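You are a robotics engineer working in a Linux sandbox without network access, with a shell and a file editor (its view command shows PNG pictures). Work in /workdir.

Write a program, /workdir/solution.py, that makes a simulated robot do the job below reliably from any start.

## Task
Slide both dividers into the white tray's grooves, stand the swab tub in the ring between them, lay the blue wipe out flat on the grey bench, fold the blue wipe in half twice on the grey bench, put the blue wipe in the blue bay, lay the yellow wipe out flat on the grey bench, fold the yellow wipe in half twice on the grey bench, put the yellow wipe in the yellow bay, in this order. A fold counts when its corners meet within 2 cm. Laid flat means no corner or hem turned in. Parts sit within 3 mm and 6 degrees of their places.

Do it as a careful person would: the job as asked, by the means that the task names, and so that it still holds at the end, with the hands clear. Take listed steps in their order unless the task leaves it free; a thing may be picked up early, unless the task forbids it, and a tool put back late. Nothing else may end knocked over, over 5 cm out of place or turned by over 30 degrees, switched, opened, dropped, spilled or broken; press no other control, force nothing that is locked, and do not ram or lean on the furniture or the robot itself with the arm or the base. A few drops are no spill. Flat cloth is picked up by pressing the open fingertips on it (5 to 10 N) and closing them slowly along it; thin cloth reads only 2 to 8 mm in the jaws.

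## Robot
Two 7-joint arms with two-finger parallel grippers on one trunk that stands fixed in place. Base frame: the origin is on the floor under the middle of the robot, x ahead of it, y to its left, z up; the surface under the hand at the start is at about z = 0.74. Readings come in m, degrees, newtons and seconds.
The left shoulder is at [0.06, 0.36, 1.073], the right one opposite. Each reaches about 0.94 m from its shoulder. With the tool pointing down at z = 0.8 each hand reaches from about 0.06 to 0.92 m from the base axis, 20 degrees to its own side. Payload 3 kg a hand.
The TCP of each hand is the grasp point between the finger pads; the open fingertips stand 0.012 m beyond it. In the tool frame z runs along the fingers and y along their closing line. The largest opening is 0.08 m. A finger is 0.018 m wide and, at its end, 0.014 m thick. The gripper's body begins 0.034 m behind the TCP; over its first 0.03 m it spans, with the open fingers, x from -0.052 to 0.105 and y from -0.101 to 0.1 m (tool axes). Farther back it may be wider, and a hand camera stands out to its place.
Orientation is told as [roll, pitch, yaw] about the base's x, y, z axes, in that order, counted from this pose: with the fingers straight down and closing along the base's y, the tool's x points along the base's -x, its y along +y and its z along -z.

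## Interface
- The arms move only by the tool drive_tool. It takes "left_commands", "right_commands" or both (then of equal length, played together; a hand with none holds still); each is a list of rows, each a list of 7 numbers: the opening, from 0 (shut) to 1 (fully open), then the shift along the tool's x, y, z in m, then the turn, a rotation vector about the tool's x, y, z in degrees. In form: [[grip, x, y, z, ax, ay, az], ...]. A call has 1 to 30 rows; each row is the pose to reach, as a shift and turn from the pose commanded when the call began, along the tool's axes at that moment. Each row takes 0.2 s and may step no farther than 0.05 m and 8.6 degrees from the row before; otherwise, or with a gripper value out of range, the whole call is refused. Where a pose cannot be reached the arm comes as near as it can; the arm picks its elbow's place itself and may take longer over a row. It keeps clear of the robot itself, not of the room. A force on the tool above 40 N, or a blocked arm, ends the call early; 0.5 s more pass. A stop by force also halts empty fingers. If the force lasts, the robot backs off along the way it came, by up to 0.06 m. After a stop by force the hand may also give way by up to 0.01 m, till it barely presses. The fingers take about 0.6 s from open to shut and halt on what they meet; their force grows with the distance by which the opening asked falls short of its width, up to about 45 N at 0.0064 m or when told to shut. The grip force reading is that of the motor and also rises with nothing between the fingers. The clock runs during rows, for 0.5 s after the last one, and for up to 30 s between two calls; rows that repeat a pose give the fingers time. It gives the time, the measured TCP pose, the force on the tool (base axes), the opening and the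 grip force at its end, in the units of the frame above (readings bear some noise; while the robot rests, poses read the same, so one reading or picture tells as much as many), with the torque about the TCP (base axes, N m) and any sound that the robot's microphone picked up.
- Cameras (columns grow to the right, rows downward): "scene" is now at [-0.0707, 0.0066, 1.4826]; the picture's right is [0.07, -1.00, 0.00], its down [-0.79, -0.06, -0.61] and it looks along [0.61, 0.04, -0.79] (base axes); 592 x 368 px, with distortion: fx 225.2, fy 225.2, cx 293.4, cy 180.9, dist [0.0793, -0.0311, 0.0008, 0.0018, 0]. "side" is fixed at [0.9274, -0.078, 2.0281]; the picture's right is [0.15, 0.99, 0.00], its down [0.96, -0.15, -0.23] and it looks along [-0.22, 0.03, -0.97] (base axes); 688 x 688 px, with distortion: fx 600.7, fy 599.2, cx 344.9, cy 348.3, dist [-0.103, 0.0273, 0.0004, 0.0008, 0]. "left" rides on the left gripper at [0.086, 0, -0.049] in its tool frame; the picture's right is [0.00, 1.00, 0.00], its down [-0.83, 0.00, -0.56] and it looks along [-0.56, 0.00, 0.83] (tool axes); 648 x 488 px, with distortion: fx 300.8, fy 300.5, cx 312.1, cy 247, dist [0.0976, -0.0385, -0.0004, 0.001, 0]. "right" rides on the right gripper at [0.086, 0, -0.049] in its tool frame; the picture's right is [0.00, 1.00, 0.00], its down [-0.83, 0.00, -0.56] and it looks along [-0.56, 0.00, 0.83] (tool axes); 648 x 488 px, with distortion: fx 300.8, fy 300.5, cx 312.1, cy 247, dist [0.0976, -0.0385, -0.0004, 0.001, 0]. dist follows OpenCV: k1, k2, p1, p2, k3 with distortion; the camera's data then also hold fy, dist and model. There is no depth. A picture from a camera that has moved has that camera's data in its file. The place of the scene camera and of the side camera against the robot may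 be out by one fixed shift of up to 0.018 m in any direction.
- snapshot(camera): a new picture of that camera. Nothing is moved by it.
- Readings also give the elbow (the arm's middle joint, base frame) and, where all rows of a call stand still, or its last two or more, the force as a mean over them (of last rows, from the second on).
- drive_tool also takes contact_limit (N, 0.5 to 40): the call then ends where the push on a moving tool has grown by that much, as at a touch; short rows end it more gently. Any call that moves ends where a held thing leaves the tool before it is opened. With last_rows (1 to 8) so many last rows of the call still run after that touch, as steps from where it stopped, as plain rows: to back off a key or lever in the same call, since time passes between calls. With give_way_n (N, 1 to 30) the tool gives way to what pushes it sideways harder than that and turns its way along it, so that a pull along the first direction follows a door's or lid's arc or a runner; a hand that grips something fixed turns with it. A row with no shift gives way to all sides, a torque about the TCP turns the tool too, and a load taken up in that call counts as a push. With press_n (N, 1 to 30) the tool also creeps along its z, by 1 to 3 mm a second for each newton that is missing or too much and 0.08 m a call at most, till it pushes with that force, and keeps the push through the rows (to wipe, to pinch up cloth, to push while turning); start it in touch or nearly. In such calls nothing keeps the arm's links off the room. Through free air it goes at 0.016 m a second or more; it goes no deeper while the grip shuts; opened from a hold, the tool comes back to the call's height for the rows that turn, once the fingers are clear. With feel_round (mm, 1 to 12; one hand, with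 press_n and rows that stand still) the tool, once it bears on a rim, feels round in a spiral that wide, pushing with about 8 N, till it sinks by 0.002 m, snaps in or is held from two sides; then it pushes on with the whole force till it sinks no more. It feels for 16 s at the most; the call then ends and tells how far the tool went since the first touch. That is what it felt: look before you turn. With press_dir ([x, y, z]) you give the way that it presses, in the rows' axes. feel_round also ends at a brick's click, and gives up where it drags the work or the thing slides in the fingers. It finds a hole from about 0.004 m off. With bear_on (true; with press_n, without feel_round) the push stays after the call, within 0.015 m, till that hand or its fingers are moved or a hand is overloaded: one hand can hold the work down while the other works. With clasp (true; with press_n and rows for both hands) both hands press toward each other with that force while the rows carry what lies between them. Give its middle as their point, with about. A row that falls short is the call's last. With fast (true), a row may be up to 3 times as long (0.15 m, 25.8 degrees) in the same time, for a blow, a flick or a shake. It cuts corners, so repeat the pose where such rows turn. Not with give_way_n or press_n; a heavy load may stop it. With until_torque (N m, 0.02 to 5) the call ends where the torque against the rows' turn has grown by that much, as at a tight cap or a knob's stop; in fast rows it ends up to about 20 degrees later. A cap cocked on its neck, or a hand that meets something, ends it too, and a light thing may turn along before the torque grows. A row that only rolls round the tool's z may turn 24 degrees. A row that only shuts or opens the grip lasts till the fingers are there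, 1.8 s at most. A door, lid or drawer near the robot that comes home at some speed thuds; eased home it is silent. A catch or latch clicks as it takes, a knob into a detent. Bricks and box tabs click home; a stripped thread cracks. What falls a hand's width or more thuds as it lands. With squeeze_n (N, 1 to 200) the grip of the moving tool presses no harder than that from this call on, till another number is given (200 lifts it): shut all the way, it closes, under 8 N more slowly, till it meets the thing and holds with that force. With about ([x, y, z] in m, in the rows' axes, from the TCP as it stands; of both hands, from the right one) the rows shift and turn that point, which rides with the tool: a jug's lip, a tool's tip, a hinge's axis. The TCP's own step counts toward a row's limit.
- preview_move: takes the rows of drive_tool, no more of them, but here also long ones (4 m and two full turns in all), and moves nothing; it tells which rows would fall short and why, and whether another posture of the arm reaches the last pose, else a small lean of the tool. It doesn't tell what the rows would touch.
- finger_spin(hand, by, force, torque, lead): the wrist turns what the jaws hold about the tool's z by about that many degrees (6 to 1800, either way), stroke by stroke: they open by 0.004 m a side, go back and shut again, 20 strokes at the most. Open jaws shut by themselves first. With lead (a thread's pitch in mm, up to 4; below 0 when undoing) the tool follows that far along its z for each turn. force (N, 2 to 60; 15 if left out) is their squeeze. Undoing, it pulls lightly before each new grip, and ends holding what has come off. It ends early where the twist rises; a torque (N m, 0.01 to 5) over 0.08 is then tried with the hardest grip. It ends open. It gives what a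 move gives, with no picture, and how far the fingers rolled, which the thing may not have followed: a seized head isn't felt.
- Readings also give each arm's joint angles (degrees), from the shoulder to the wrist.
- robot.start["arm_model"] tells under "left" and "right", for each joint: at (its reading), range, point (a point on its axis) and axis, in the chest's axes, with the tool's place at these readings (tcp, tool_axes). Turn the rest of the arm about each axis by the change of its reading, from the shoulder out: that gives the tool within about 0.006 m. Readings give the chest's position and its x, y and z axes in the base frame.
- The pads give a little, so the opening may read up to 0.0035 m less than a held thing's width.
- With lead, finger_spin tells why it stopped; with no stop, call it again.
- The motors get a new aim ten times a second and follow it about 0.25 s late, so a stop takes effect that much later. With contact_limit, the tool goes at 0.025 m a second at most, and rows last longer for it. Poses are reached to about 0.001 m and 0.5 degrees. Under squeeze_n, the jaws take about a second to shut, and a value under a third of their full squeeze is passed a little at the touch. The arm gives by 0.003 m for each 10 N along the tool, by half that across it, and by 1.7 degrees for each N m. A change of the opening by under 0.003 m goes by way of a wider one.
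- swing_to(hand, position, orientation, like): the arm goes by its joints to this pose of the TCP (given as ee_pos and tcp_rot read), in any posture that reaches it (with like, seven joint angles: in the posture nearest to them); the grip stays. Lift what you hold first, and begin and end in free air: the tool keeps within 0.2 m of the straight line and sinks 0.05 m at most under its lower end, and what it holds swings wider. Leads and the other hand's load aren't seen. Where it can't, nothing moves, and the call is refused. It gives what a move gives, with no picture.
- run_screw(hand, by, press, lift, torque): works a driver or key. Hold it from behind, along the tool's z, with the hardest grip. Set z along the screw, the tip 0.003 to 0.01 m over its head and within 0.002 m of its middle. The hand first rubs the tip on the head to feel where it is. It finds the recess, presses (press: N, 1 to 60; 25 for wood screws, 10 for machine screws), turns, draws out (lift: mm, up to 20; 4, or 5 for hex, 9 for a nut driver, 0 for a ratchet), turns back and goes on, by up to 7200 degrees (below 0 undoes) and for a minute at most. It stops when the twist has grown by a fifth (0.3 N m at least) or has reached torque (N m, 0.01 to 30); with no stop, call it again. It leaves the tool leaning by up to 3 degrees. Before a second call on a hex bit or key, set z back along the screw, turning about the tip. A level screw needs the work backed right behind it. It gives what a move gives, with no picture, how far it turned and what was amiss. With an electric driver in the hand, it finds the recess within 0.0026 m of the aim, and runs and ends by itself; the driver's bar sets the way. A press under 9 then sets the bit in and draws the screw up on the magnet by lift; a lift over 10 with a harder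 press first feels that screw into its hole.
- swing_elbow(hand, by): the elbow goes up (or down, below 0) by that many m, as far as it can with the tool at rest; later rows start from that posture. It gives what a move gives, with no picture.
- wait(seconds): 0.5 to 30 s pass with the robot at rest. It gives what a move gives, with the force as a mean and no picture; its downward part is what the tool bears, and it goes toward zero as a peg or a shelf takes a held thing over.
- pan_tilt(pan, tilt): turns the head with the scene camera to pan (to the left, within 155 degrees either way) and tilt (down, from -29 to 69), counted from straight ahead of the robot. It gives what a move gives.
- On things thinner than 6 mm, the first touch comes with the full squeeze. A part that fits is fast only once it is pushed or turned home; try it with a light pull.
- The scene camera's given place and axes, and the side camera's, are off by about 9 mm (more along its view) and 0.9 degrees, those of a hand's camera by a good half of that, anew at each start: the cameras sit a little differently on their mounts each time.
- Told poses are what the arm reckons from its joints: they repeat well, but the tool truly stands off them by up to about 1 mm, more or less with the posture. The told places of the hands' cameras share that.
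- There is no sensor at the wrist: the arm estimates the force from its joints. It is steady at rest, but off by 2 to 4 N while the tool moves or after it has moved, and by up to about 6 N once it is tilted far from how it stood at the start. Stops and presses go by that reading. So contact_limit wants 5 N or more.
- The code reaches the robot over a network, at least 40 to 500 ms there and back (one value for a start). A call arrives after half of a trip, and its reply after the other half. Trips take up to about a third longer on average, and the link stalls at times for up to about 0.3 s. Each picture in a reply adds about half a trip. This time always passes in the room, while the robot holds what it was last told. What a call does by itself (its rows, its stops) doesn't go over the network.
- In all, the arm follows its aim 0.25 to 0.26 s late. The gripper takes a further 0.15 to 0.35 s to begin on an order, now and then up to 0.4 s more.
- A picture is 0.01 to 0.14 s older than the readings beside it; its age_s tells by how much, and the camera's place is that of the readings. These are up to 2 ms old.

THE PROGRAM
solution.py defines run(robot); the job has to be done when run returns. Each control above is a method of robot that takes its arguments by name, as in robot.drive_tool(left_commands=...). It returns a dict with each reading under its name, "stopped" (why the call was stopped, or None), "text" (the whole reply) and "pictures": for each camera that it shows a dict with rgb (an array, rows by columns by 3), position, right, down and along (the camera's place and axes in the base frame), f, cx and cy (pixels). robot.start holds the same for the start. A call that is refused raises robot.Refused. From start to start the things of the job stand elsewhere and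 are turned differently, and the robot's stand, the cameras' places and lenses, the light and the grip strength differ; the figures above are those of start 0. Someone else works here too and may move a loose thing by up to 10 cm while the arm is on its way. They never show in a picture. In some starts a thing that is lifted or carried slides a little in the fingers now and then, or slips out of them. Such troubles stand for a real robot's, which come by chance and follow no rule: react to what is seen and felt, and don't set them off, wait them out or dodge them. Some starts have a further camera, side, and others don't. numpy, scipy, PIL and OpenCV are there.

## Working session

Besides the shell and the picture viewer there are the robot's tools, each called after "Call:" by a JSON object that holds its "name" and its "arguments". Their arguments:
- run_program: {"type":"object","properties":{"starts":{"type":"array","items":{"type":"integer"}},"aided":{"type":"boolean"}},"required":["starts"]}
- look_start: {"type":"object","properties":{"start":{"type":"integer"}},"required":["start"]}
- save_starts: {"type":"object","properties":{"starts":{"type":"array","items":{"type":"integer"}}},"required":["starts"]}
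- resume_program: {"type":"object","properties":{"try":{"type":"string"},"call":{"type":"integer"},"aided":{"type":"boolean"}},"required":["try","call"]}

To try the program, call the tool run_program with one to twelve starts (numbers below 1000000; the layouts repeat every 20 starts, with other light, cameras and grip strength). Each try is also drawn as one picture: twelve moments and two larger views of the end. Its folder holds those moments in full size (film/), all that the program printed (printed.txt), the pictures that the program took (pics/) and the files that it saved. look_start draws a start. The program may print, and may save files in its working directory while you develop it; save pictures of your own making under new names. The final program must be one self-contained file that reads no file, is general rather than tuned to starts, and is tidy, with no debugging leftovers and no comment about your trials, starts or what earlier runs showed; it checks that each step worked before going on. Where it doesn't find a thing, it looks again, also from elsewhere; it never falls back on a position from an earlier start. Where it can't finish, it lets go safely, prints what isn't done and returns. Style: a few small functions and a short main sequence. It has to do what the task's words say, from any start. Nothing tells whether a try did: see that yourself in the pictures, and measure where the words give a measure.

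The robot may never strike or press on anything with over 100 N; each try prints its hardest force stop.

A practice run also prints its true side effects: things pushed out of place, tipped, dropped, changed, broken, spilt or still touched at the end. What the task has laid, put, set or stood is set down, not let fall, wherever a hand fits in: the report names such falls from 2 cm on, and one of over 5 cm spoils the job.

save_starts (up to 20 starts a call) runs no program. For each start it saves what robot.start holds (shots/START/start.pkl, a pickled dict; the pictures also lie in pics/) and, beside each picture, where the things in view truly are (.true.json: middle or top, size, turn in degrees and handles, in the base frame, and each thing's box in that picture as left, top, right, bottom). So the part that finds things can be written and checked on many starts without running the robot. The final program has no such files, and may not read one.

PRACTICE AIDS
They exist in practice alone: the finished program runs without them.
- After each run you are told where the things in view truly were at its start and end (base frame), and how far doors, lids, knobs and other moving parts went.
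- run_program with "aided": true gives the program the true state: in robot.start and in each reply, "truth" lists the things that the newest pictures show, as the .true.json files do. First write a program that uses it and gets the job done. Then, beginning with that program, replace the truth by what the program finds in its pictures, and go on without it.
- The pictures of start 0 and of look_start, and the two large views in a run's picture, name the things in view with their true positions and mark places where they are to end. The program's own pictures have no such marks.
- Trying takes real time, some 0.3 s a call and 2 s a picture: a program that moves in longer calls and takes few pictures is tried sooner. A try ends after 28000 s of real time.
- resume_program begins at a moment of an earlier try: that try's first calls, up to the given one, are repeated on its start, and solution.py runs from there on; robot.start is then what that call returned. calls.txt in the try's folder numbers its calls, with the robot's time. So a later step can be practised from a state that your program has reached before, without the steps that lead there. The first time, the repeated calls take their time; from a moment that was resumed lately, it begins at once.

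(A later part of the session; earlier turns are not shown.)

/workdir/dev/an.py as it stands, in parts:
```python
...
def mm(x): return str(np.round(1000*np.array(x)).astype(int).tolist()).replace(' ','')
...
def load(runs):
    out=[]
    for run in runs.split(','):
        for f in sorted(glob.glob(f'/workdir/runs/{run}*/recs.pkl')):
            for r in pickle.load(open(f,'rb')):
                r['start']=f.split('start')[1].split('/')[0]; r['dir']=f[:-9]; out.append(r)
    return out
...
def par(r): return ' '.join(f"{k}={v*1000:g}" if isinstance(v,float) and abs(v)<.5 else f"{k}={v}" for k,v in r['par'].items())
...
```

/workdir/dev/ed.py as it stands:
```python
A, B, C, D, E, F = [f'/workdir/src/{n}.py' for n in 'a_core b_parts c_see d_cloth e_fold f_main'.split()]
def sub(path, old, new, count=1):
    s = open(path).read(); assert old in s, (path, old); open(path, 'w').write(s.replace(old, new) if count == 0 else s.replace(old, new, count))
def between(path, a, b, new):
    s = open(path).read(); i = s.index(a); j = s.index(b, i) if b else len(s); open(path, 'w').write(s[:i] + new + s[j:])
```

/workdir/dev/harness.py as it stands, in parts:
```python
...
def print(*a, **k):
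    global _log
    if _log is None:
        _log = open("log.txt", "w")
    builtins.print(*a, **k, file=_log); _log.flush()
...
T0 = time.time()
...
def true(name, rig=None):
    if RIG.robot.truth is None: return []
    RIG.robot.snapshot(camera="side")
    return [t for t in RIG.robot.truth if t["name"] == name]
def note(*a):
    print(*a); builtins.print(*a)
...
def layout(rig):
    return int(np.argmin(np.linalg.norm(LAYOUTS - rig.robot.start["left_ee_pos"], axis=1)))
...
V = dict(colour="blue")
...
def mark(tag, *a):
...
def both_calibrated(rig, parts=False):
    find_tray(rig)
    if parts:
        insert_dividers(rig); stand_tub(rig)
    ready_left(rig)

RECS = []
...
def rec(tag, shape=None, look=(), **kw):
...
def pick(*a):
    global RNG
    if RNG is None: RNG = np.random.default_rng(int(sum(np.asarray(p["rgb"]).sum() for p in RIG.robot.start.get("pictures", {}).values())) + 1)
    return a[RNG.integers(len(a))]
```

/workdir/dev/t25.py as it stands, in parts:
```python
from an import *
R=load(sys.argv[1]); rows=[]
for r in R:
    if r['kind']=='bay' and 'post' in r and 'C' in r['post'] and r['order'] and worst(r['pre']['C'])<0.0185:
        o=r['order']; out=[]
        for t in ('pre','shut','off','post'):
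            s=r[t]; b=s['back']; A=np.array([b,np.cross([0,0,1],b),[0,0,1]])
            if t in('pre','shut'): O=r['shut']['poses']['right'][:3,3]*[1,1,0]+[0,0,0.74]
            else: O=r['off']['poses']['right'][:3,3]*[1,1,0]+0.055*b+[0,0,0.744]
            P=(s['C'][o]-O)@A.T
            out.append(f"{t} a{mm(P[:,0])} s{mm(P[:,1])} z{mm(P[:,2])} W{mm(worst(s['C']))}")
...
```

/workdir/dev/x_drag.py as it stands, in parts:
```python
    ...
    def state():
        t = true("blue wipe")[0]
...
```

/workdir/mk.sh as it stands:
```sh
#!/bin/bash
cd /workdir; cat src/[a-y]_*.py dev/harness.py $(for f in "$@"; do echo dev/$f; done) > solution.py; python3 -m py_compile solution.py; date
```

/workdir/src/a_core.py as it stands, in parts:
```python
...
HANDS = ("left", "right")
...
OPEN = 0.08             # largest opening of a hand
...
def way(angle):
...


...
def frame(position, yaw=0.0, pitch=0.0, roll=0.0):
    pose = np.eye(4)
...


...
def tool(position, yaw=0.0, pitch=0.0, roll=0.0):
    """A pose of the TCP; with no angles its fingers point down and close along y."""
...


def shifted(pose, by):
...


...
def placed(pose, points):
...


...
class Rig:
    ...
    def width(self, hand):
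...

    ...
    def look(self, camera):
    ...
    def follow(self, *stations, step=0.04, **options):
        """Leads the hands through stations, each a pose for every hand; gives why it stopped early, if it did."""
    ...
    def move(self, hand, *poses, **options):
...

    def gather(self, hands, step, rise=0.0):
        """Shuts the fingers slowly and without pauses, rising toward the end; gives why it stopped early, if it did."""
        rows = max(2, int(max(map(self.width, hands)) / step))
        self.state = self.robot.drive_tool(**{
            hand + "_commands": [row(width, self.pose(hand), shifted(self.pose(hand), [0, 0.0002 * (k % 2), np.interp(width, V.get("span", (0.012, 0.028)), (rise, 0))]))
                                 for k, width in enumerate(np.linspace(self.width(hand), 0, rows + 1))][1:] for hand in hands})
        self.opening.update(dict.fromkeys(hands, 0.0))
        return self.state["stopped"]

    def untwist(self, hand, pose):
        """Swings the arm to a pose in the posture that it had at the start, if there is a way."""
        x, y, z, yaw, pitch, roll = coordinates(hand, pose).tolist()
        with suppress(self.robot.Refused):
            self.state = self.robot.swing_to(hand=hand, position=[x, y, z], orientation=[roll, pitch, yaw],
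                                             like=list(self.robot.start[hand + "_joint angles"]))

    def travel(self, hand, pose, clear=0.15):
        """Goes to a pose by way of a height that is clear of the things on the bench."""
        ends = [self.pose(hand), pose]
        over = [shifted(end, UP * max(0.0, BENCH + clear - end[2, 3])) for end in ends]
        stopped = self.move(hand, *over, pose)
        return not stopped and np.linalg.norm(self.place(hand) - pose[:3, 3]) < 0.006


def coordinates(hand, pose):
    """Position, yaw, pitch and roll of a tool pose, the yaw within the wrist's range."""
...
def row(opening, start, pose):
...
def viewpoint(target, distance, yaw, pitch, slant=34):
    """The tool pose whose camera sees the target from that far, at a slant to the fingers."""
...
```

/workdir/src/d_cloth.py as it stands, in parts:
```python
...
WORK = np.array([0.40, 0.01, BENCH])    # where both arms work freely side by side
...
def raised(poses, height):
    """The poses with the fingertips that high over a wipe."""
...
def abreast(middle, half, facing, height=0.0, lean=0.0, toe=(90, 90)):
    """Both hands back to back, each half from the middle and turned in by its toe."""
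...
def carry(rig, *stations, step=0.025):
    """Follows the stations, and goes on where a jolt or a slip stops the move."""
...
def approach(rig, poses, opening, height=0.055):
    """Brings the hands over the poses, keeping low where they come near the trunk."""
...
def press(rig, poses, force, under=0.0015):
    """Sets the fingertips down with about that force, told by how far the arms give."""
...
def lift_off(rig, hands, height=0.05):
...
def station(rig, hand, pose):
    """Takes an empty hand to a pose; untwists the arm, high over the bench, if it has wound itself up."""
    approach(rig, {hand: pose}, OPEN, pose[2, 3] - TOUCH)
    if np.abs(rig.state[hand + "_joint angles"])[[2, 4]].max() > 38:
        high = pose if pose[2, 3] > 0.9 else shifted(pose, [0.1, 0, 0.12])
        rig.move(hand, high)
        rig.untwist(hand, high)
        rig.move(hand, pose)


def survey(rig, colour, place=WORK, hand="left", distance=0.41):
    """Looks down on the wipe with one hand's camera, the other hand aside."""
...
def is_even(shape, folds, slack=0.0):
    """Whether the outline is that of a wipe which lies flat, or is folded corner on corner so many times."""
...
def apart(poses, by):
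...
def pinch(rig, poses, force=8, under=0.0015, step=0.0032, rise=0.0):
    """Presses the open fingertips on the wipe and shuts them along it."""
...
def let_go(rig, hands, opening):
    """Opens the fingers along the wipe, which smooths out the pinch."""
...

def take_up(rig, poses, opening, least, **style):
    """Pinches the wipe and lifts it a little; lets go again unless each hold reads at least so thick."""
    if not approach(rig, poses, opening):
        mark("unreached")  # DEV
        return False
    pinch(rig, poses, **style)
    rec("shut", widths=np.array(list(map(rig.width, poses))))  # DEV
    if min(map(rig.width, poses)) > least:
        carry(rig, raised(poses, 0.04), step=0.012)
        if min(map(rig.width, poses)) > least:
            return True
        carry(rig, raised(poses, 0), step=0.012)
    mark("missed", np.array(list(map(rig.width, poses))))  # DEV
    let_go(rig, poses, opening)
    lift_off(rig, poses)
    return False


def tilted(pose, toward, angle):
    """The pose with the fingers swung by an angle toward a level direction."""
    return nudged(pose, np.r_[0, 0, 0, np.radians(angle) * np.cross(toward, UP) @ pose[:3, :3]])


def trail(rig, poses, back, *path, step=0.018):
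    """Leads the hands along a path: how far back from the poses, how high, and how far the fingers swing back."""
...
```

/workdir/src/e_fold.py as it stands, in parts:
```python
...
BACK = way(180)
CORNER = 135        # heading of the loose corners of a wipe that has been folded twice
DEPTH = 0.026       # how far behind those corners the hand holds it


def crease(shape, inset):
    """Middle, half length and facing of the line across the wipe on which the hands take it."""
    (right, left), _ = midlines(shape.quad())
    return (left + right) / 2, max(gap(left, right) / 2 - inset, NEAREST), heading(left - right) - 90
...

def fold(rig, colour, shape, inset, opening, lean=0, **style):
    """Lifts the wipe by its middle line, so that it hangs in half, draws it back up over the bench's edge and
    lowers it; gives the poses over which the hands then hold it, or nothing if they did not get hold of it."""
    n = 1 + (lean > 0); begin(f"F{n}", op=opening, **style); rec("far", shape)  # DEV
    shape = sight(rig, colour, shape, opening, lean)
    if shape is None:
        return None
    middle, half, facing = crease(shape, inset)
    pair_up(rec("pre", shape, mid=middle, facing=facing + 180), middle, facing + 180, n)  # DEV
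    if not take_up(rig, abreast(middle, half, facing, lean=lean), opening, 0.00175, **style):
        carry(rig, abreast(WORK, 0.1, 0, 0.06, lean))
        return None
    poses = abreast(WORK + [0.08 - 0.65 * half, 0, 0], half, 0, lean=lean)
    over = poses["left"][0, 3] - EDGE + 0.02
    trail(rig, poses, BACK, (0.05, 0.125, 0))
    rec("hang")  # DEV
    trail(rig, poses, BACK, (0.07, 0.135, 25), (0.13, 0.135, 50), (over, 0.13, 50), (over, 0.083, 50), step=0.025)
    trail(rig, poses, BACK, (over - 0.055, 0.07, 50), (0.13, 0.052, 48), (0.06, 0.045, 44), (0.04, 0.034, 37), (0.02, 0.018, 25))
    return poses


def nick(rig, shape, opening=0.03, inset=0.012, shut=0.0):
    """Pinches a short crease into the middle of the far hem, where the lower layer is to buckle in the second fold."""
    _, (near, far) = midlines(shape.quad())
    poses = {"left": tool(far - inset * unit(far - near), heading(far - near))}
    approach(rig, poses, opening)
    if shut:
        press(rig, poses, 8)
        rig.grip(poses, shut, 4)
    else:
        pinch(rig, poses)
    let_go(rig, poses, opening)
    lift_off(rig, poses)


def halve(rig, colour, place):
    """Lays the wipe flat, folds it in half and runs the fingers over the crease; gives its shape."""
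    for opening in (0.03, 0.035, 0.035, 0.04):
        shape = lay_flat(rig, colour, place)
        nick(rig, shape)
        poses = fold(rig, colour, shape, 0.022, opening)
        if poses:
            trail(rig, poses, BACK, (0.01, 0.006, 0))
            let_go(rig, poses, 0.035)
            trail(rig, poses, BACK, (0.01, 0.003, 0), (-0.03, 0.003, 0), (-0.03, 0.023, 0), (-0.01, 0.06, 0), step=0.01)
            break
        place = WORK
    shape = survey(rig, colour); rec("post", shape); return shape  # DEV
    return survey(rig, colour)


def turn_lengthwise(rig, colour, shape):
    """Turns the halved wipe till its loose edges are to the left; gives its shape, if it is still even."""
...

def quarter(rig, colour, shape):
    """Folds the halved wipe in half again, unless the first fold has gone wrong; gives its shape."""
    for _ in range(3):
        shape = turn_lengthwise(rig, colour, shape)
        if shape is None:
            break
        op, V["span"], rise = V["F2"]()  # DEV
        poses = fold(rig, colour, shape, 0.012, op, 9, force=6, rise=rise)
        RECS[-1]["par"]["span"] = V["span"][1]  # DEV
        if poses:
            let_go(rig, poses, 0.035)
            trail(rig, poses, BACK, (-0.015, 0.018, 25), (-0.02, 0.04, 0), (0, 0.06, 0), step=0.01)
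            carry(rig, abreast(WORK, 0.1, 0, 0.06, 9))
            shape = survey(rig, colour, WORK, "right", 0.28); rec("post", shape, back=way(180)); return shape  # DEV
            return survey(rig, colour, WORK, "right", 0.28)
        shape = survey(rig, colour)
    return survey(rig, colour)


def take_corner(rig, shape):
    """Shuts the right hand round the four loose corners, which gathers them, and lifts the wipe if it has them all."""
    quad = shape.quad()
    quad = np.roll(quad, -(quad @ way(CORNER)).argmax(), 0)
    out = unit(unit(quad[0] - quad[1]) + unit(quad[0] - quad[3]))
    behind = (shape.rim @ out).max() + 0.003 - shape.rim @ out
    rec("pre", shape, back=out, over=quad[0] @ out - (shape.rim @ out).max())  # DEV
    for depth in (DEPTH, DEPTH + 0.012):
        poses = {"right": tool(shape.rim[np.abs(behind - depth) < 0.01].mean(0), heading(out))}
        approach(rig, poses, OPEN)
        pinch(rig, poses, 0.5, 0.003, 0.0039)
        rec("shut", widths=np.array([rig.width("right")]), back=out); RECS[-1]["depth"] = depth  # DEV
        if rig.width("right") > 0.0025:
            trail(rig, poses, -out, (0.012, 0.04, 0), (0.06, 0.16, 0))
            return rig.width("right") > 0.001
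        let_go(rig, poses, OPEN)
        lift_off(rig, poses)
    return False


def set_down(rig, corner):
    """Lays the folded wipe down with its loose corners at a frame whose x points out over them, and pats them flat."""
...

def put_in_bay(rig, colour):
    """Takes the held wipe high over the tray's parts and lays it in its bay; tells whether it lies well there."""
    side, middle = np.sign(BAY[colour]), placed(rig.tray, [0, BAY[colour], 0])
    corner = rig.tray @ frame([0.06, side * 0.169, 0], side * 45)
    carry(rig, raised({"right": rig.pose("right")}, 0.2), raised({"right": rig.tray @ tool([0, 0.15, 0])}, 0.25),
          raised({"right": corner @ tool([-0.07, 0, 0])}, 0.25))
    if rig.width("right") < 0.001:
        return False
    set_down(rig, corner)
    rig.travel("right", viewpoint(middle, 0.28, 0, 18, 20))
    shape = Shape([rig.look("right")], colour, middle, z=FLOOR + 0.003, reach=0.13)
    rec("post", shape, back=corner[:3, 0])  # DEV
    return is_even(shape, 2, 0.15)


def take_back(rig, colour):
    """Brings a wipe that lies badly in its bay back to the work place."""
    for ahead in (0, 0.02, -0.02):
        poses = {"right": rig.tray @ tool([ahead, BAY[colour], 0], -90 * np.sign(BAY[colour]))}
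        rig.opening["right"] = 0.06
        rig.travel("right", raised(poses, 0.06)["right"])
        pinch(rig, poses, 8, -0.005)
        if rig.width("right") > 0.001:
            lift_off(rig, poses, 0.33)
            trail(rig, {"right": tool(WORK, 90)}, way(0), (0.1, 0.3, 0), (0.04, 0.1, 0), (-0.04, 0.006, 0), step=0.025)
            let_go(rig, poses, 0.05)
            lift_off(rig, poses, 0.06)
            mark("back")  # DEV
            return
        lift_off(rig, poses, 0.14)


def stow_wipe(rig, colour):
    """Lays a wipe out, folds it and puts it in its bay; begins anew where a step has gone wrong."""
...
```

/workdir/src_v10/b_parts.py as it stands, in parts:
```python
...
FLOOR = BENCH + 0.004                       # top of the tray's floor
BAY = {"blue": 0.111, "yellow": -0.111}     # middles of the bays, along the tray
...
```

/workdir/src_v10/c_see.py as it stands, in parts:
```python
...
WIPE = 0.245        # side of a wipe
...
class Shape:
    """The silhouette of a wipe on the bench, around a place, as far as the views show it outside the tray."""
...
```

```bash
cd /workdir; for d in runs/068_* runs/067_*; do echo $d $(grep "elbows" $d/log.txt); done; cat dev/an.py; ls dev | tr '\n' ' '; grep -n "" runs/071_*/log.txt | cut -c1-260 | tail -40
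```

```text
runs/068_start160 real 1148 elbows [0.4169, -0.3701]
runs/068_start161 real 949 elbows [0.406, -0.4102]
runs/068_start162 real 958 elbows [0.426, -0.3742]
runs/068_start163 real 896 elbows [0.409, -0.4071]
runs/068_start164 real 1087 elbows [0.418, -0.4141]
runs/068_start165 real 1059 elbows [0.4071, -0.3891]
runs/068_start166 real 995 elbows [0.4058, -0.3969]
runs/068_start167 real 1022 elbows [0.4111, -0.4112]
runs/068_start171 real 1066 elbows [0.4048, -0.391]
runs/068_start172 real 957 elbows [0.408, -0.4101]
runs/068_start177 real 1076 elbows [0.4039, -0.3809]
runs/068_start178 real 1171 elbows [0.4179, -0.3752]
runs/067_start163 real 212 elbows [0.4099, -0.3661]
import pickle,sys,glob,numpy as np
from itertools import combinations
def mm(x): return str(np.round(1000*np.array(x)).astype(int).tolist()).replace(' ','')
def way(a): return np.array([np.cos(np.radians(a)),np.sin(np.radians(a)),0])
def worst(C): return max(np.linalg.norm(C[i]-C[j]) for i,j in combinations(range(4),2))
def load(runs):
    out=[]
    for run in runs.split(','):
        for f in sorted(glob.glob(f'/workdir/runs/{run}*/recs.pkl')):
            for r in pickle.load(open(f,'rb')):
                r['start']=f.split('start')[1].split('/')[0]; r['dir']=f[:-9]; out.append(r)
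    return out
def axes(s):
    q=s['quad']; q=np.roll(q,-np.linalg.norm(q-np.median(s['C'],0),axis=1).argmin(),0)
    if 'back' in s: return np.array([s['back'],np.cross(s['back'],[0,0,1]),[0,0,1]]),q
    e=q[2]-q[3]; e/=np.linalg.norm(e); return np.array([np.cross(e,[0,0,1]),e,[0,0,1]]),q
def rel(r,tag,A=None):
    s=r[tag]; C=s['C'][r['order']]
    if A is None: A=axes(s)[0] if 'quad' in s else np.eye(3)
    return (C-C[3])[:3]@A.T
def stack(r,tag,A=None):
    if tag not in r or 'C' not in r[tag] or not r['order']: return '-'
    R=rel(r,tag,A); s=r[tag]
    t=f"d{mm(R[:,0])} e{mm(R[:,1])} z{mm(R[:,2])} W{mm(worst(s['C']))}"
    if tag=='post':
        t+=f" top{mm(s['top']-.74)}"
        if 'quad' in s: q=axes(s)[1]; t+=" "+mm(np.linalg.norm(q-np.roll(q,-1,0),axis=1))
    return t
def w(r): return '/'.join(','.join('%.1f'%(1000*x) for x in r[t]['widths']) for t in('shut','held') if t in r and 'widths' in r[t])
def pre(r):
    s=r['pre'];C=s['C']; d,e=way(s['facing']),way(s['facing']+90)
    return mm([((C[i]+C[j]-2*s['mid'])@d,(C[i]-C[j])@e) for i,j in r['pairs']]) if r['pairs'] else '?'
def prs(r,t):
    return mm([(r[t]['C'][i]-r[t]['C'][j])[:2] for i,j in r['pairs']])+' W'+mm(max(np.linalg.norm(r[t]['C'][i]-r[t]['C'][j]) for i,j in r['pairs'])) if t in r and r['pairs'] else '-'
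def par(r): return ' '.join(f"{k}={v*1000:g}" if isinstance(v,float) and abs(v)<.5 else f"{k}={v}" for k,v in r['par'].items())
if __name__=='__main__':
    R=load(sys.argv[1])
    for kind in sys.argv[2:]:
        print('==',kind)
        for r in sorted([r for r in R if r['kind']==kind and 'pre' in r],key=lambda r:[str(v) for v in r['par'].values()]):
            h=f"{r['start']}.{r['cycle']} {par(r)} w{w(r)}"
            if kind=='F1': print(h,'pre',pre(r),*(['open',prs(r,'open')] if 'open' in r else []),'->',prs(r,'post'),'top'+mm(r['post']['top']-.74) if 'post' in r else '')
            elif kind[:2]=='F2': print(h,'pre',pre(r),*[t+mm(-rel(r,t)[:,2]) for t in ('hang','held') if t in r and r['order'] and 'C' in r[t]],'->',stack(r,'post'))
            else: print(h,stack(r,'pre'),'->',stack(r,'post'))
an.py base.py cal0.pkl cal0.py cal1.pkl cal13.pkl cal2.pkl corn.py crum.py div.py e1.py e2.py ed.py f1.py f2.py feat.py fl.py flp.py harness.py hem.py hem2.py hem3.py jt.py last.py lg.py log.txt mkres.py mos.py off.py pics.py res.py sh1.py sheet.py show.py stalls.pkl steps.py t1.py t10.py t11.py t12.py t13.py t14.py t15.py t16.py t17.py t18.py t19.py t2.py t20.py t21.py t22.py t23.py t24.py t25.py t26.py t27.py t3.py t4.py t5.py t6.py t7.py t8.py t9.py tub.py tub2.py tub3.py tubs.pkl vis0.py x_air.py x_all.py x_b1.py x_b2.py x_b3.py x_b4.py x_b5.py x_b6.py x_cal.py x_cl1.py x_cl2.py x_cl3.py x_cl4.py x_cl5.py x_cl6.py x_cl7.py x_cl8.py x_common.py x_cyc.py x_drag.py x_f2.py x_fix.py x_g.py x_h1.py x_hop.py x_j.py x_mid.py x_n.py x_one.py x_p2.py x_p3.py x_p4.py x_par.py x_parts.py x_post.py x_q.py x_r.py x_s.py x_scr.py x_sd.py x_slide.py x_t.py x_tr.py x_trial.py x_v.py 22:[18] snap side #4
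23:b [-8,-8] x [63,70,81,80] y [190,181,190,190] z [1,1,3,1] top 27 W 18
24:[19] t528.4  r:[0.6907,-0.1433,0.7964][0.1,0.0,-89.9] F[0.5,-0.3,-1.4] w0.0 ey-0.27 j[19,42,0,99,0,38,108]
25:[20] snap side #5
26:b lifted x [63,70,80,79] y [189,180,190,189] z [1,1,3,1] top 26 W 17
27:[21] t532.9  r:[0.6993,-0.1863,0.8918][-0.1,17.9,0.1] F[-1.5,0.8,0.2] w0.0 ey-0.33 j[3,42,14,80,-5,74,17]
28:[22] snap right #6
29:[23] t537.2  r:[0.6386,-0.4075,0.8452][0.2,0.1,90.3] F[-0.1,-0.7,0.5] w0.0 ey-0.43 j[-29,27,24,120,-18,36,-82]  !! the right forearm leant on something, up to 47 N  !! stopped in row 16 (right hand): the arm was blocked (forearm on something outside); the c
30:[24] t539.0  r:[0.6394,-0.4085,0.84][0.1,0.1,90.4] F[-0.4,0.5,0.3] w0.0 ey-0.42 j[-23,27,18,120,-15,34,-84]  !! the right forearm leant on something, up to 47 N  !! stopped in row 2 (right hand): the arm was blocked (forearm on something outside); the comma
31:[25] t543.2  r:[0.6406,-0.4076,0.7599][0.0,0.2,90.0] F[-1.3,-1.2,3.3] w0.0 ey-0.43 j[-20,37,14,117,-19,27,-81]
32:[26] t544.1  r:[0.6405,-0.4076,0.7599][0.0,0.2,90.0] F[-0.8,-1.2,3.6] w0.0 ey-0.43 j[-20,37,14,117,-19,27,-81]
33:[27] t547.2  r:[0.6656,-0.4206,0.7612][-0.1,0.2,90.2] F[-0.1,-1.0,0.6] w0.0 ey-0.43 j[-17,40,11,111,-15,29,-85]  !! the right forearm leant on something, up to 45 N  !! stopped in row 7 (right hand): the arm was blocked; the commanded pose is now the measur
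34:[28] snap side #7
35:y [30,20] x [73,76,85,81] y [190,189,183,190] z [3,3,13,1] top 18 W 17
36:[29] t549.1  r:[0.6802,-0.4377,0.7601][-0.1,0.2,90.2] F[-2.0,0.3,2.4] w0.0 ey-0.43 j[-19,42,11,107,-15,31,-87]  !! the right forearm leant on something, up to 4 N
37:[30] snap side #8
38:y [40,30] x [83,85,85,85] y [190,188,185,190] z [3,3,14,1] top 31 W 14
39:[31] t550.5  r:[0.6891,-0.4416,0.7618][-0.3,0.3,89.8] F[-1.8,-0.7,0.5] w0.0 ey-0.43 j[-19,43,11,105,-15,32,-87]  !! the right forearm leant on something, up to 24 N
40:[32] snap side #9
41:y [48,36] x [83,85,85,85] y [190,189,186,190] z [3,3,14,1] top 34 W 14
42:[33] t551.9  r:[0.6886,-0.4405,0.762][-0.3,0.3,89.8] F[-1.4,-0.9,1.0] w0.0 ey-0.43 j[-18,43,11,105,-15,32,-87]  !! the right forearm leant on something, up to 35 N  !! stopped in row 2 (right hand): the arm was blocked (forearm on something outside); the co
43:[34] t552.9  r:[0.6881,-0.4394,0.7641][-0.1,0.2,89.9] F[0.1,-1.4,-0.2] w0.0 ey-0.43 j[-19,42,11,106,-15,32,-87]  !! the right forearm leant on something, up to 23 N  !! stopped in row 2 (right hand): the arm was blocked; the commanded pose is now the measur
44:[35] t554.0  r:[0.6883,-0.4417,0.7986][-0.3,0.3,89.8] F[-0.9,-1.0,-1.5] w0.0 ey-0.43 j[-20,38,12,107,-14,35,-87]  !! the right forearm leant on something, up to 9 N
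45:[36] snap side #10
46:y lifted x [83,84,85,84] y [190,189,183,190] z [4,3,15,1] top 27 W 16
47:[37] t555.4  r:[0.6925,-0.4469,0.7993][-0.3,0.4,90.0] F[-1.4,-1.2,-1.2] w0.0 ey-0.43 j[-20,39,12,106,-14,35,-88]  !! the right forearm leant on something, up to 23 N  !! stopped in row 1 (right hand): the arm was blocked (forearm on something outside); the 
48:[38] t556.5  r:[0.6967,-0.4484,0.7875][-0.7,1.3,90.0] F[-1.4,-0.4,-0.4] w0.0 ey-0.43 j[-19,40,11,105,-15,34,-87]  !! the right forearm leant on something, up to 18 N  !! stopped in row 1 (right hand): the force on the tool passed its limit at 40 N (the read
49:[39] t558.6  r:[0.7001,-0.4518,0.7658][-0.8,3.9,90.1] F[-2.4,20.0,12.4] w0.0 ey-0.43 j[-16,43,8,103,-18,33,-85]
50:[40] t559.7  r:[0.6998,-0.4509,0.7672][-0.4,3.0,90.1] F[-3.2,22.0,5.4] w0.0 ey-0.43 j[-17,43,9,103,-17,33,-85]
51:[41] t560.8  r:[0.6922,-0.4489,0.7673][0.5,1.8,91.2] F[6.2,10.2,4.3] w0.0 ey-0.43 j[-18,43,11,104,-16,34,-87]
52:[42] snap side #11
53:y [-8,-8] x [82,82,85,83] y [190,189,181,190] z [5,3,16,1] top 22 W 18
54:[43] t562.1  r:[0.691,-0.4475,0.7678][0.8,1.4,91.2] F[-0.2,0.8,1.5] w0.0 ey-0.43 j[-18,42,11,104,-16,34,-88]  !! the right forearm leant on something, up to 39 N  !! stopped in row 2 (right hand): the arm was blocked; the commanded pose is now the measured 
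55:[44] t563.2  r:[0.6898,-0.4465,0.7696][0.9,1.3,91.3] F[-0.9,0.0,0.9] w0.0 ey-0.43 j[-18,42,11,104,-16,34,-88]  !! the right forearm leant on something, up to 36 N  !! stopped in row 2 (right hand): the arm was blocked (forearm on something outside); the com
56:[45] t564.3  r:[0.6921,-0.4487,0.7982][0.8,1.7,91.3] F[-0.3,0.4,0.2] w0.0 ey-0.43 j[-19,39,12,105,-15,37,-88]  !! the right forearm leant on something, up to 12 N
57:[46] snap side #12
58:y lifted x [82,82,85,83] y [190,189,181,190] z [5,3,16,1] top 21 W 18
59:[47] t568.7  r:[0.699,-0.4091,0.8908][-0.2,17.8,-0.2] F[-0.4,1.0,0.9] w0.0 ey-0.38 j[-3,38,0,87,-1,72,-3]
60:[48] snap right #13
61:real 296 elbows [0.375, -0.4342]
```

```bash
cd /workdir; ls shots | head -3; python3 - <<'E'
import json,glob
f=sorted(glob.glob('shots/0/pics/*side.true.json')+glob.glob('shots/0/*side*.true.json')+glob.glob('shots/0/**/*.true.json',recursive=True))
print(f)
for t in json.load(open(f[-1])) if isinstance(json.load(open(f[-1])),list) else json.load(open(f[-1])).get('things'): print(t)
E
ls runs/068_start160; cd dev; python3 t25.py 065,068 | cut -c1-260
```

```text
0
1
10
['shots/0/pics/000_left.true.json', 'shots/0/pics/000_right.true.json', 'shots/0/pics/000_scene.true.json', 'shots/0/pics/000_side.true.json', 'shots/0/pics/000_side.true.json']
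{'name': 'red divider', 'centre': [0.792, -0.352, 0.774], 'size': [0.17, 0.012, 0.057], 'yaw': -83.0, 'tilt': 0, 'foot_top_z': [0.746, 0.803], 'box': [164, 434, 247, 458]}
{'name': 'red divider', 'centre': [0.836, -0.346, 0.774], 'size': [0.17, 0.012, 0.057], 'yaw': -83.0, 'tilt': 0, 'foot_top_z': [0.746, 0.803], 'box': [168, 455, 252, 479]}
{'name': 'swab tub', 'centre': [0.794, -0.056, 0.785], 'size': [0.042, 0.042, 0.09], 'yaw': -125.0, 'tilt': 0, 'foot_top_z': [0.74, 0.83], 'box': [336, 413, 357, 438]}
{'name': 'blue wipe', 'centre': [0.674, 0.419, 0.758], 'corners': [[0.772, 0.398, 0.748], [0.759, 0.481, 0.745], [0.61, 0.477, 0.741], [0.664, 0.314, 0.741]], 'top_z': 0.801, 'own_corners': [[0.61, 0.477, 0.741], [0.615, 0.39, 0.741], [0.664, 0.314, 0.741], [0.759, 0.481, 0.745]], 'lies_open': 0.32, 'box': [503, 309, 585, 387]}
{'name': 'grey bench', 'top': [0.62, 0.052, 0.74], 'size': [1.18, 0.79], 'yaw': -90.0}
{'name': 'blue bay', 'top': [0.64, -0.187, 0.744], 'size': [0.17, 0.158], 'yaw': 180.0}
{'name': 'yellow wipe', 'centre': [0.702, 0.123, 0.755], 'corners': [[0.791, 0.093, 0.749], [0.65, 0.233, 0.741], [0.598, 0.182, 0.75], [0.632, 0.016, 0.745]], 'top_z': 0.786, 'own_corners': [[0.743, 0.062, 0.741], [0.78, 0.173, 0.764], [0.65, 0.233, 0.741], [0.632, 0.016, 0.745]], 'lies_open': 0.43, 'box': [368, 323, 467, 416]}
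{'name': 'yellow bay', 'top': [0.64, -0.409, 0.744], 'size': [0.17, 0.158], 'yaw': 180.0}
{'name': 'white tray', 'centre': [0.64, -0.298, 0.762], 'size': [0.18, 0.39, 0.045], 'yaw': 180.0, 'tilt': 0, 'foot_top_z': [0.74, 0.785], 'box': [129, 318, 320, 428]}
{'name': 'black slotted rest', 'centre': [0.814, -0.349, 0.75], 'size': [0.09, 0.088, 0.02], 'yaw': -83.0, 'tilt': 0, 'foot_top_z': [0.74, 0.76], 'box': [184, 431, 237, 484]}
calls.txt
events.txt
film
film.png
log.txt
pics
printed.txt
recs.pkl
solution.py
views.pkl
068.166y w5.3 pre a 23,21,23,20 s 3,4,5,0 z 10,4,1,1 W10 | shut a 15,13,15,13 s -6,7,0,0 z 30,19,20,6 W25 | off a 24,27,28,28 s -9,-6,-7,-7 z 24,14,13,5 W20 | post a 27,28,30,31 s -10,-7,-9,-12 z 12,9,7,4 W9
068.178y w5.4 pre a 21,20,23,20 s -2,1,2,-3 z 13,4,1,1 W13 | shut a 16,14,16,7 s 1,2,-2,0 z 33,21,22,7 W27 | off a 25,24,25,21 s -13,-8,-9,-13 z 23,18,16,1 W22 | post a 27,28,27,24 s -11,-9,-7,-15 z 10,7,5,1 W10
068.172b w5.3 pre a 21,25,15,17 s -2,1,1,-3 z 6,4,3,1 W9 | shut a 9,12,10,11 s -1,8,2,1 z 30,27,15,8 W22 | off a 16,22,15,19 s 6,6,12,10 z 36,34,13,11 W26 | post a 29,32,22,24 s 0,5,5,-2 z 7,5,3,2 W10
068.165y w5.3 pre a 24,21,22,21 s 1,4,4,0 z 7,3,2,1 W7 | shut a 18,13,17,13 s -6,2,2,-2 z 30,14,11,1 W30 | off a 28,28,31,29 s -16,-15,-9,-17 z 23,11,11,1 W22 | post a 30,31,34,32 s -19,-17,-15,-22 z 11,7,6,1 W11
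068.164y w4.9 pre a 19,15,25,20 s 4,5,-1,-2 z 11,5,2,1 W12 | shut a 13,11,15,13 s -1,3,2,1 z 29,21,17,1 W28 | off a 23,24,34,32 s 4,8,6,13 z 35,24,19,1 W36 | post a 32,31,41,36 s 11,13,8,16 z 12,6,5,1 W13
068.167y w5.1 pre a 23,23,26,24 s 0,1,-2,-4 z 13,4,3,1 W13 | shut a 14,16,21,18 s 7,-2,-3,4 z 36,24,16,1 W35 | off a 27,29,32,36 s 2,7,3,10 z 30,18,15,1 W31 | post a 34,35,36,39 s 8,11,9,14 z 11,9,8,1 W13
068.172y w7.0 pre a 23,19,23,21 s -1,2,4,1 z 7,4,2,1 W7 | shut a 23,18,18,13 s 0,1,4,4 z 25,13,9,1 W26 | off a 32,30,32,28 s 4,1,2,2 z 15,6,3,1 W15 | post a 36,37,41,41 s 2,0,-4,-7 z 12,6,5,1 W15
068.163b w6.7 pre a 21,21,26,21 s -4,-2,2,-1 z 7,4,3,1 W8 | shut a 15,14,19,7 s -6,-2,5,-1 z 27,16,14,4 W25 | off a 21,21,24,15 s 1,0,0,-5 z 35,24,22,12 W24 | post a 25,24,26,20 s -7,-7,-4,13 z 6,1,1,1 W22
068.166b w5.3 pre a 24,25,13,12 s -2,5,12,9 z 5,1,2,1 W18 | shut a 14,21,9,9 s 2,-5,1,-1 z 9,4,1,1 W14 | off a 27,28,13,15 s -5,-13,-3,-12 z 12,5,3,1 W19 | post a 36,36,20,19 s -18,-24,-11,-9 z 13,2,2,1 W22
068.161y w6.4 pre a 23,20,27,24 s -10,-6,3,-7 z 8,4,2,1 W15 | shut a 22,15,22,16 s -7,3,6,-4 z 24,14,12,4 W21 | off a 27,27,37,33 s -14,-6,5,-14 z 32,16,10,1 W32 | post a 31,31,40,38 s -20,-14,3,-15 z 8,6,6,1 W24
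068.164b w4.9 pre a 25,26,17,12 s -2,3,5,-8 z 2,1,1,1 W18 | shut a 24,18,9,6 s -7,-1,0,0 z 28,25,9,0 W34 | off a 30,25,17,12 s -5,1,1,9 z 36,32,11,1 W42 | post a 37,34,21,17 s 0,3,5,14 z 1,1,1,1 W24
068.160y w3.2 pre a 11,8,24,16 s -10,-6,0,-3 z 7,5,2,1 W17 | shut a 3,-1,15,7 s -1,1,0,0 z 27,25,19,3 W24 | off a 14,15,36,31 s -3,0,9,2 z 21,17,17,1 W26 | post a 16,17,38,33 s -2,0,9,-1 z 10,9,11,1 W25
068.162y w5.3 pre a 26,27,19,17 s -3,1,6,3 z 10,2,3,1 W14 | shut a 18,23,19,18 s -2,-7,0,1 z 18,5,1,1 W17 | off a 23,26,16,-11 s -8,-2,28,-68 z 24,4,1,1 W100 | post a 24,32,26,-11 s -14,-7,26,-67 z 8,2,1,1 W100
```

View /workdir/start0/pics/000_side.png

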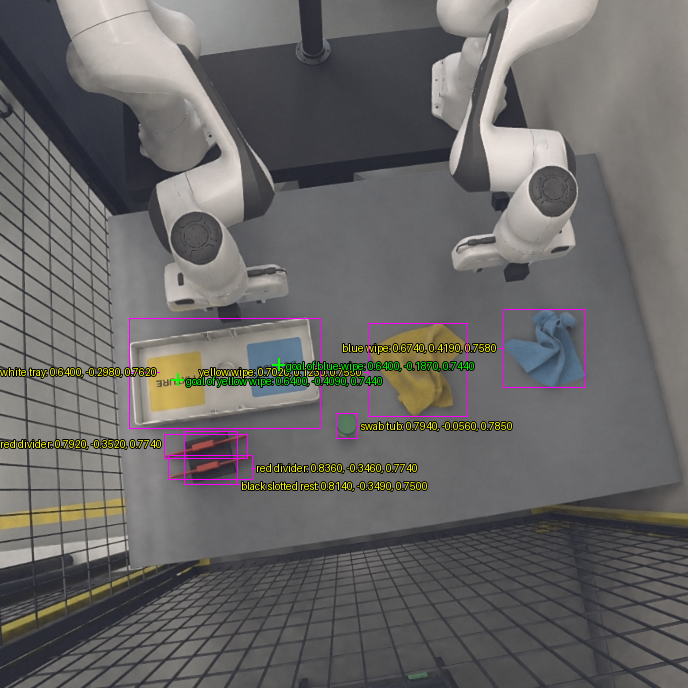

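```bash
cd /workdir/dev; cat > t28.py <<'E'
from an import *
R=load(sys.argv[1])
for r in R:
    if r['kind']=='F1' and 'post' in r and 'C' in r['post'] and r['pairs']:
        s=''
        for t in ('laid','post'):
            if t in r and 'C' in r[t]:
                C=r[t]['C']; s+=f" | {t} "+' '.join(f"x{mm(C[[i,j],0])} y{mm(C[[i,j],1]-0.01)} z{mm(C[i,2]-.74)}" for i,j in r['pairs'])+' top'+mm(r[t]['top']-.74)
        print(r['start']+r['colour'][0],par(r),s,'q',mm(np.sort(r['post']['quad'][:,0])))
E
python3 t28.py 065 | cut -c1-200
```

```text
160b op=30  | post x[299,297] y[-124,-125] z4 x[299,299] y[123,122] z6 top11 q [296,296,418,419]
160y op=30  | post x[298,299] y[-124,-121] z3 x[297,296] y[123,124] z5 top9 q [296,296,419,419]
161b op=30  | post x[298,299] y[-122,-125] z6 x[298,299] y[125,122] z4 top8 q [296,297,418,419]
161y op=30  | post x[293,295] y[-124,-122] z3 x[294,295] y[123,123] z6 top7 q [293,294,415,415]
162b op=30  | post x[294,294] y[-123,-125] z3 x[294,296] y[125,122] z4 top9 q [289,294,413,415]
162y op=30  | post x[297,294] y[-124,-123] z6 x[300,301] y[123,122] z2 top9 q [291,299,413,421]
163b op=30  | post x[297,297] y[-122,-124] z3 x[298,299] y[125,123] z3 top8 q [296,298,419,420]
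163y op=30  | post x[297,299] y[-125,-122] z2 x[297,297] y[123,122] z5 top10 q [296,296,417,419]
166b op=30  | post x[297,294] y[-123,-119] z3 x[297,298] y[123,127] z4 top10 q [293,296,416,418]
166y op=30  | post x[313,314] y[-131,-129] z6 x[294,295] y[115,117] z6 top8 q [293,310,414,433]
167b op=35  | post x[295,294] y[-122,-120] z5 x[301,299] y[123,126] z3 top13 q [294,299,417,421]
167y op=30  | post x[296,297] y[-122,-121] z8 x[295,295] y[125,124] z5 top10 q [295,296,417,418]
168b op=30  | post x[295,294] y[-122,-124] z3 x[294,295] y[125,124] z3 top7 q [293,293,415,415]
168y op=30  | post x[294,296] y[-122,-121] z5 x[294,295] y[124,124] z4 top9 q [293,294,415,416]
169b op=30  | post x[296,295] y[-124,-123] z5 x[295,294] y[120,124] z5 top12 q [294,297,415,419]
169y op=30  | post x[297,297] y[-125,-122] z3 x[294,293] y[122,122] z7 top9 q [294,298,416,420]
170b op=30  | post x[294,292] y[-118,-116] z4 x[308,309] y[127,130] z4 top12 q [294,309,416,431]
170y op=30  | post x[294,297] y[-124,-121] z4 x[295,294] y[124,123] z6 top9 q [296,297,418,419]
171b op=30  | post x[293,293] y[-122,-121] z3 x[302,299] y[124,127] z6 top11 q [291,299,413,421]
171y op=30  | post x[293,295] y[-123,-121] z8 x[297,295] y[122,125] z9 top9 q [292,296,414,418]
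177b op=30  | post x[297,297] y[-124,-122] z3 x[298,297] y[120,123] z3 top13 q [294,297,417,418]
177y op=30  | post x[293,292] y[-123,-122] z2 x[297,296] y[122,125] z3 top8 q [294,294,416,417]
178b op=30  | post x[288,288] y[-122,-120] z4 x[301,299] y[123,125] z6 top11 q [287,300,409,422]
178y op=30  | post x[296,296] y[-123,-120] z9 x[296,296] y[122,123] z5 top9 q [296,296,418,419]
```

```bash
cd /workdir; cp -r src src_v11; cd dev; PYTHONPATH=. python3 - <<'E'
from ed import *
sub(A,'V.get("span", (0.012, 0.028))','(0.012, 0.028)')
between(A,'    def gather(','    def travel(','''    def gather(self, hands, step, rise=0.0):
        """Shuts the fingers slowly and without pauses, rising toward the end; gives why it stopped early, if it did."""
        rows, commands = max(2, int(max(map(self.width, hands)) / step)), {}
        for hand in hands:
            pose, widths = self.pose(hand), np.linspace(self.width(hand), 0, rows + 1)
            shifts = [[0, 0.0002 * (k % 2), np.interp(width, (0.012, 0.028), (rise, 0))] for k, width in enumerate(widths)]
            commands[hand + "_commands"] = [row(width, pose, shifted(pose, by)) for width, by in zip(widths, shifts)][1:]
            self.opening[hand] = 0.0
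        self.state = self.robot.drive_tool(**commands)
        return self.state["stopped"]

    def repose(self, hand, posture):
        """Swings the arm into the posture nearest to the given joint angles, its tool staying where it is."""
        x, y, z, yaw, pitch, roll = coordinates(hand, self.pose(hand)).tolist()
        with suppress(self.robot.Refused):
            self.state = self.robot.swing_to(hand=hand, position=[x, y, z], orientation=[roll, pitch, yaw], like=list(posture))

''')
sub(D,'rig.untwist(hand, high)','rig.repose(hand, rig.robot.start[hand + "_joint angles"])')
between(D,'def take_up(','def tilted(','''def take_up(rig, poses, opening, least, left=(0, OPEN), **style):
    """Pinches the wipe and lifts it a little; lets go again unless both holds are so thick, the left within its range."""
    if not approach(rig, poses, opening):
        mark("unreached")  # DEV
        return False
    pinch(rig, poses, **style)
    rec("shut", widths=np.array(list(map(rig.width, poses))))  # DEV
    if min(map(rig.width, poses)) > least and left[0] < rig.width("left") < left[1]:
        carry(rig, raised(poses, 0.04), step=0.012)
        if min(map(rig.width, poses)) > least:
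            return True
        carry(rig, raised(poses, 0), step=0.012)
    mark("missed", np.array(list(map(rig.width, poses))))  # DEV
    let_go(rig, poses, opening)
    lift_off(rig, poses)
    return False


''')
between(E,'def nick(','def halve(','')
sub(E,'        nick(rig, shape)\n','')
sub(E,'def fold(rig, colour, shape, inset, opening, lean=0, **style):','def fold(rig, colour, shape, inset, opening, lean=0, ahead=0.0, **style):')
sub(E,'op=opening, **style)','op=opening, ahead=ahead)')
sub(E,'''    if not take_up(rig, abreast(middle, half, facing, lean=lean), opening, 0.00175, **style):
''','''    poses = abreast(middle, half, facing, lean=lean)
    poses["left"] = shifted(poses["left"], ahead * way(facing))
    if not take_up(rig, poses, opening, 0.00175, **style):
''')
sub(E,'''(-0.01, 0.06, 0), step=0.01)
            break
''','''(-0.01, 0.06, 0), step=0.01)
            if V["sq"](): even_ends(rig, poses["left"][0, 3] - 0.108)  # DEV
            break
''')
sub(E,'def halve(','''def even_ends(rig, x):
    """Nudges both ends of the loose edge inward, which brings the layers into line."""
    rec("laid"); RECS[-1]["par"]["sq"] = 1  # DEV
    poses = abreast([x, WORK[1]], WIPE / 2 + 0.025, 0)
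    approach(rig, poses, 0.01, 0.03)
    press(rig, poses, 3, 0.003)
    rig.follow(apart({hand: rig.pose(hand) for hand in HANDS}, -0.018 * way(90)), step=0.004)
    lift_off(rig, poses, 0.06)


def halve(''')
between(E,'def quarter(','def take_corner(','''def quarter(rig, colour, shape):
    """Folds the halved wipe in half again, unless the first fold has gone wrong; gives its shape."""
    for opening, ahead, least in SECOND_PINCHES:
        shape = turn_lengthwise(rig, colour, shape)
        if shape is None:
            break
        poses = fold(rig, colour, shape, 0.012, opening, 9, ahead, left=(least, 0.007), force=6, rise=0.004)
        if poses:
            let_go(rig, poses, 0.035)
            trail(rig, poses, BACK, (-0.015, 0.018, 25), (-0.02, 0.04, 0), (0, 0.06, 0), step=0.01)
            carry(rig, abreast(WORK, 0.1, 0, 0.06, 9))
            shape = survey(rig, colour, WORK, "right", 0.28); rec("post", shape, back=way(180)); return shape  # DEV
            return survey(rig, colour, WORK, "right", 0.28)
        shape = survey(rig, colour)
    return survey(rig, colour)


''')
sub(E,'''holds it

''','''holds it
ELBOW_IN = (35, 25, -35, 110, 15, 50, 0)    # joint angles that keep the right arm away from the fence
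SECOND_PINCHES = ((0.063, 0, 0.00425), (0.063, -0.0025, 0.00425), (0.063, 0.0025, 0.00425),  # opening, shift, least hold
                  (0.067, 0, 0.00425), (0.06, 0, 0.004), (0.063, 0, 0.003))

''')
between(E,'def put_in_bay(','def take_back(','''def jog(rig, corner):
    """Slides the wipe into the corner of its bay, whose walls bring the layers into line."""
    poses = {"right": corner @ tool([-0.076, 0, 0])}
    approach(rig, poses, 0.0, 0.06)
    press(rig, poses, 4, -0.005)
    push, back = V["jog"]()  # DEV
    RECS[-1]["par"].update(push=push, back=back)  # DEV
    start = rig.pose("right")
    rig.move("right", shifted(start, push * corner[:3, 0]), step=0.006)
    rec("in", back=corner[:3, 0])  # DEV
    rig.move("right", shifted(start, (push - back) * corner[:3, 0]), step=0.006)
    lift_off(rig, poses, 0.06)
    rec("jog", back=corner[:3, 0], tray=rig.tray)  # DEV


def put_in_bay(rig, colour):
    """Takes the held wipe high over the tray's parts and lays it in its bay; tells whether it lies well there."""
    side, middle = np.sign(BAY[colour]), placed(rig.tray, [0, BAY[colour], 0])
    corner = rig.tray @ frame([0.062, side * 0.169, 0], side * 45)
    carry(rig, raised({"right": rig.pose("right")}, 0.2), raised({"right": rig.tray @ tool([0, 0.15, 0])}, 0.25))
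    rig.repose("right", ELBOW_IN)
    carry(rig, raised({"right": corner @ tool([-0.07, 0, 0])}, 0.25))
    if rig.width("right") < 0.001:
        return False
    set_down(rig, corner)
    rig.travel("right", viewpoint(middle, 0.28, 0, 18, 20))
    shape = Shape([rig.look("right")], colour, middle, z=FLOOR + 0.003, reach=0.13)
    rec("post", shape, back=corner[:3, 0])  # DEV
    if not is_even(shape, 2, 0.15):
        return False
    jog(rig, corner)
    rig.travel("right", viewpoint(middle, 0.28, 0, 18, 20)); rec("end", Shape([rig.look("right")], colour, middle, z=FLOOR + 0.003, reach=0.13))  # DEV
    return True


''')
E
cat > x_all.py <<'E'

def experiment(rig):
    V["limit"] = 1900
    V["sq"] = lambda: (layout(rig) + V["cycle"]) % 2
    V["jog"] = lambda: (pick(0.044, 0.052), pick(0.0, 0.008))
    both_calibrated(rig, True)
    stow_wipe(rig, "blue")
    stow_wipe(rig, "yellow")
    note("done at", rig.state["clock"])
    while time.time() - T0 < 1600:
        take_back(rig, "yellow")
        stow_wipe(rig, "yellow")
E
cd ..; ./mk.sh x_all.py; nproc
```

```text
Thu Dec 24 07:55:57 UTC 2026
2
```

```bash
cd /workdir/dev; PYTHONPATH=. python3 - <<'E'
from ed import *
sub(E,'''    rec("jog", back=corner[:3, 0], tray=rig.tray)  # DEV
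''','''    rec("jog", back=corner[:3, 0], tray=rig.tray)  # DEV
    jog2(rig, corner)  # DEV
''')
E
cat >> x_all.py <<'E'
def jog2(rig, corner):
    poses = {"right": corner @ tool([-0.04, 0, 0])}
    approach(rig, poses, 0.0, 0.05)
    press(rig, poses, 4, -0.005)
    rig.move("right", shifted(rig.pose("right"), 0.012 * corner[:3, 0]), step=0.006)
    lift_off(rig, poses, 0.06)
    rec("jog2", back=corner[:3, 0], true_tray=[t for t in rig.robot.truth if t["name"] == "white tray"])
E
cd ..; ./mk.sh x_all.py
```

```text
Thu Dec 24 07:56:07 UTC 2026
```

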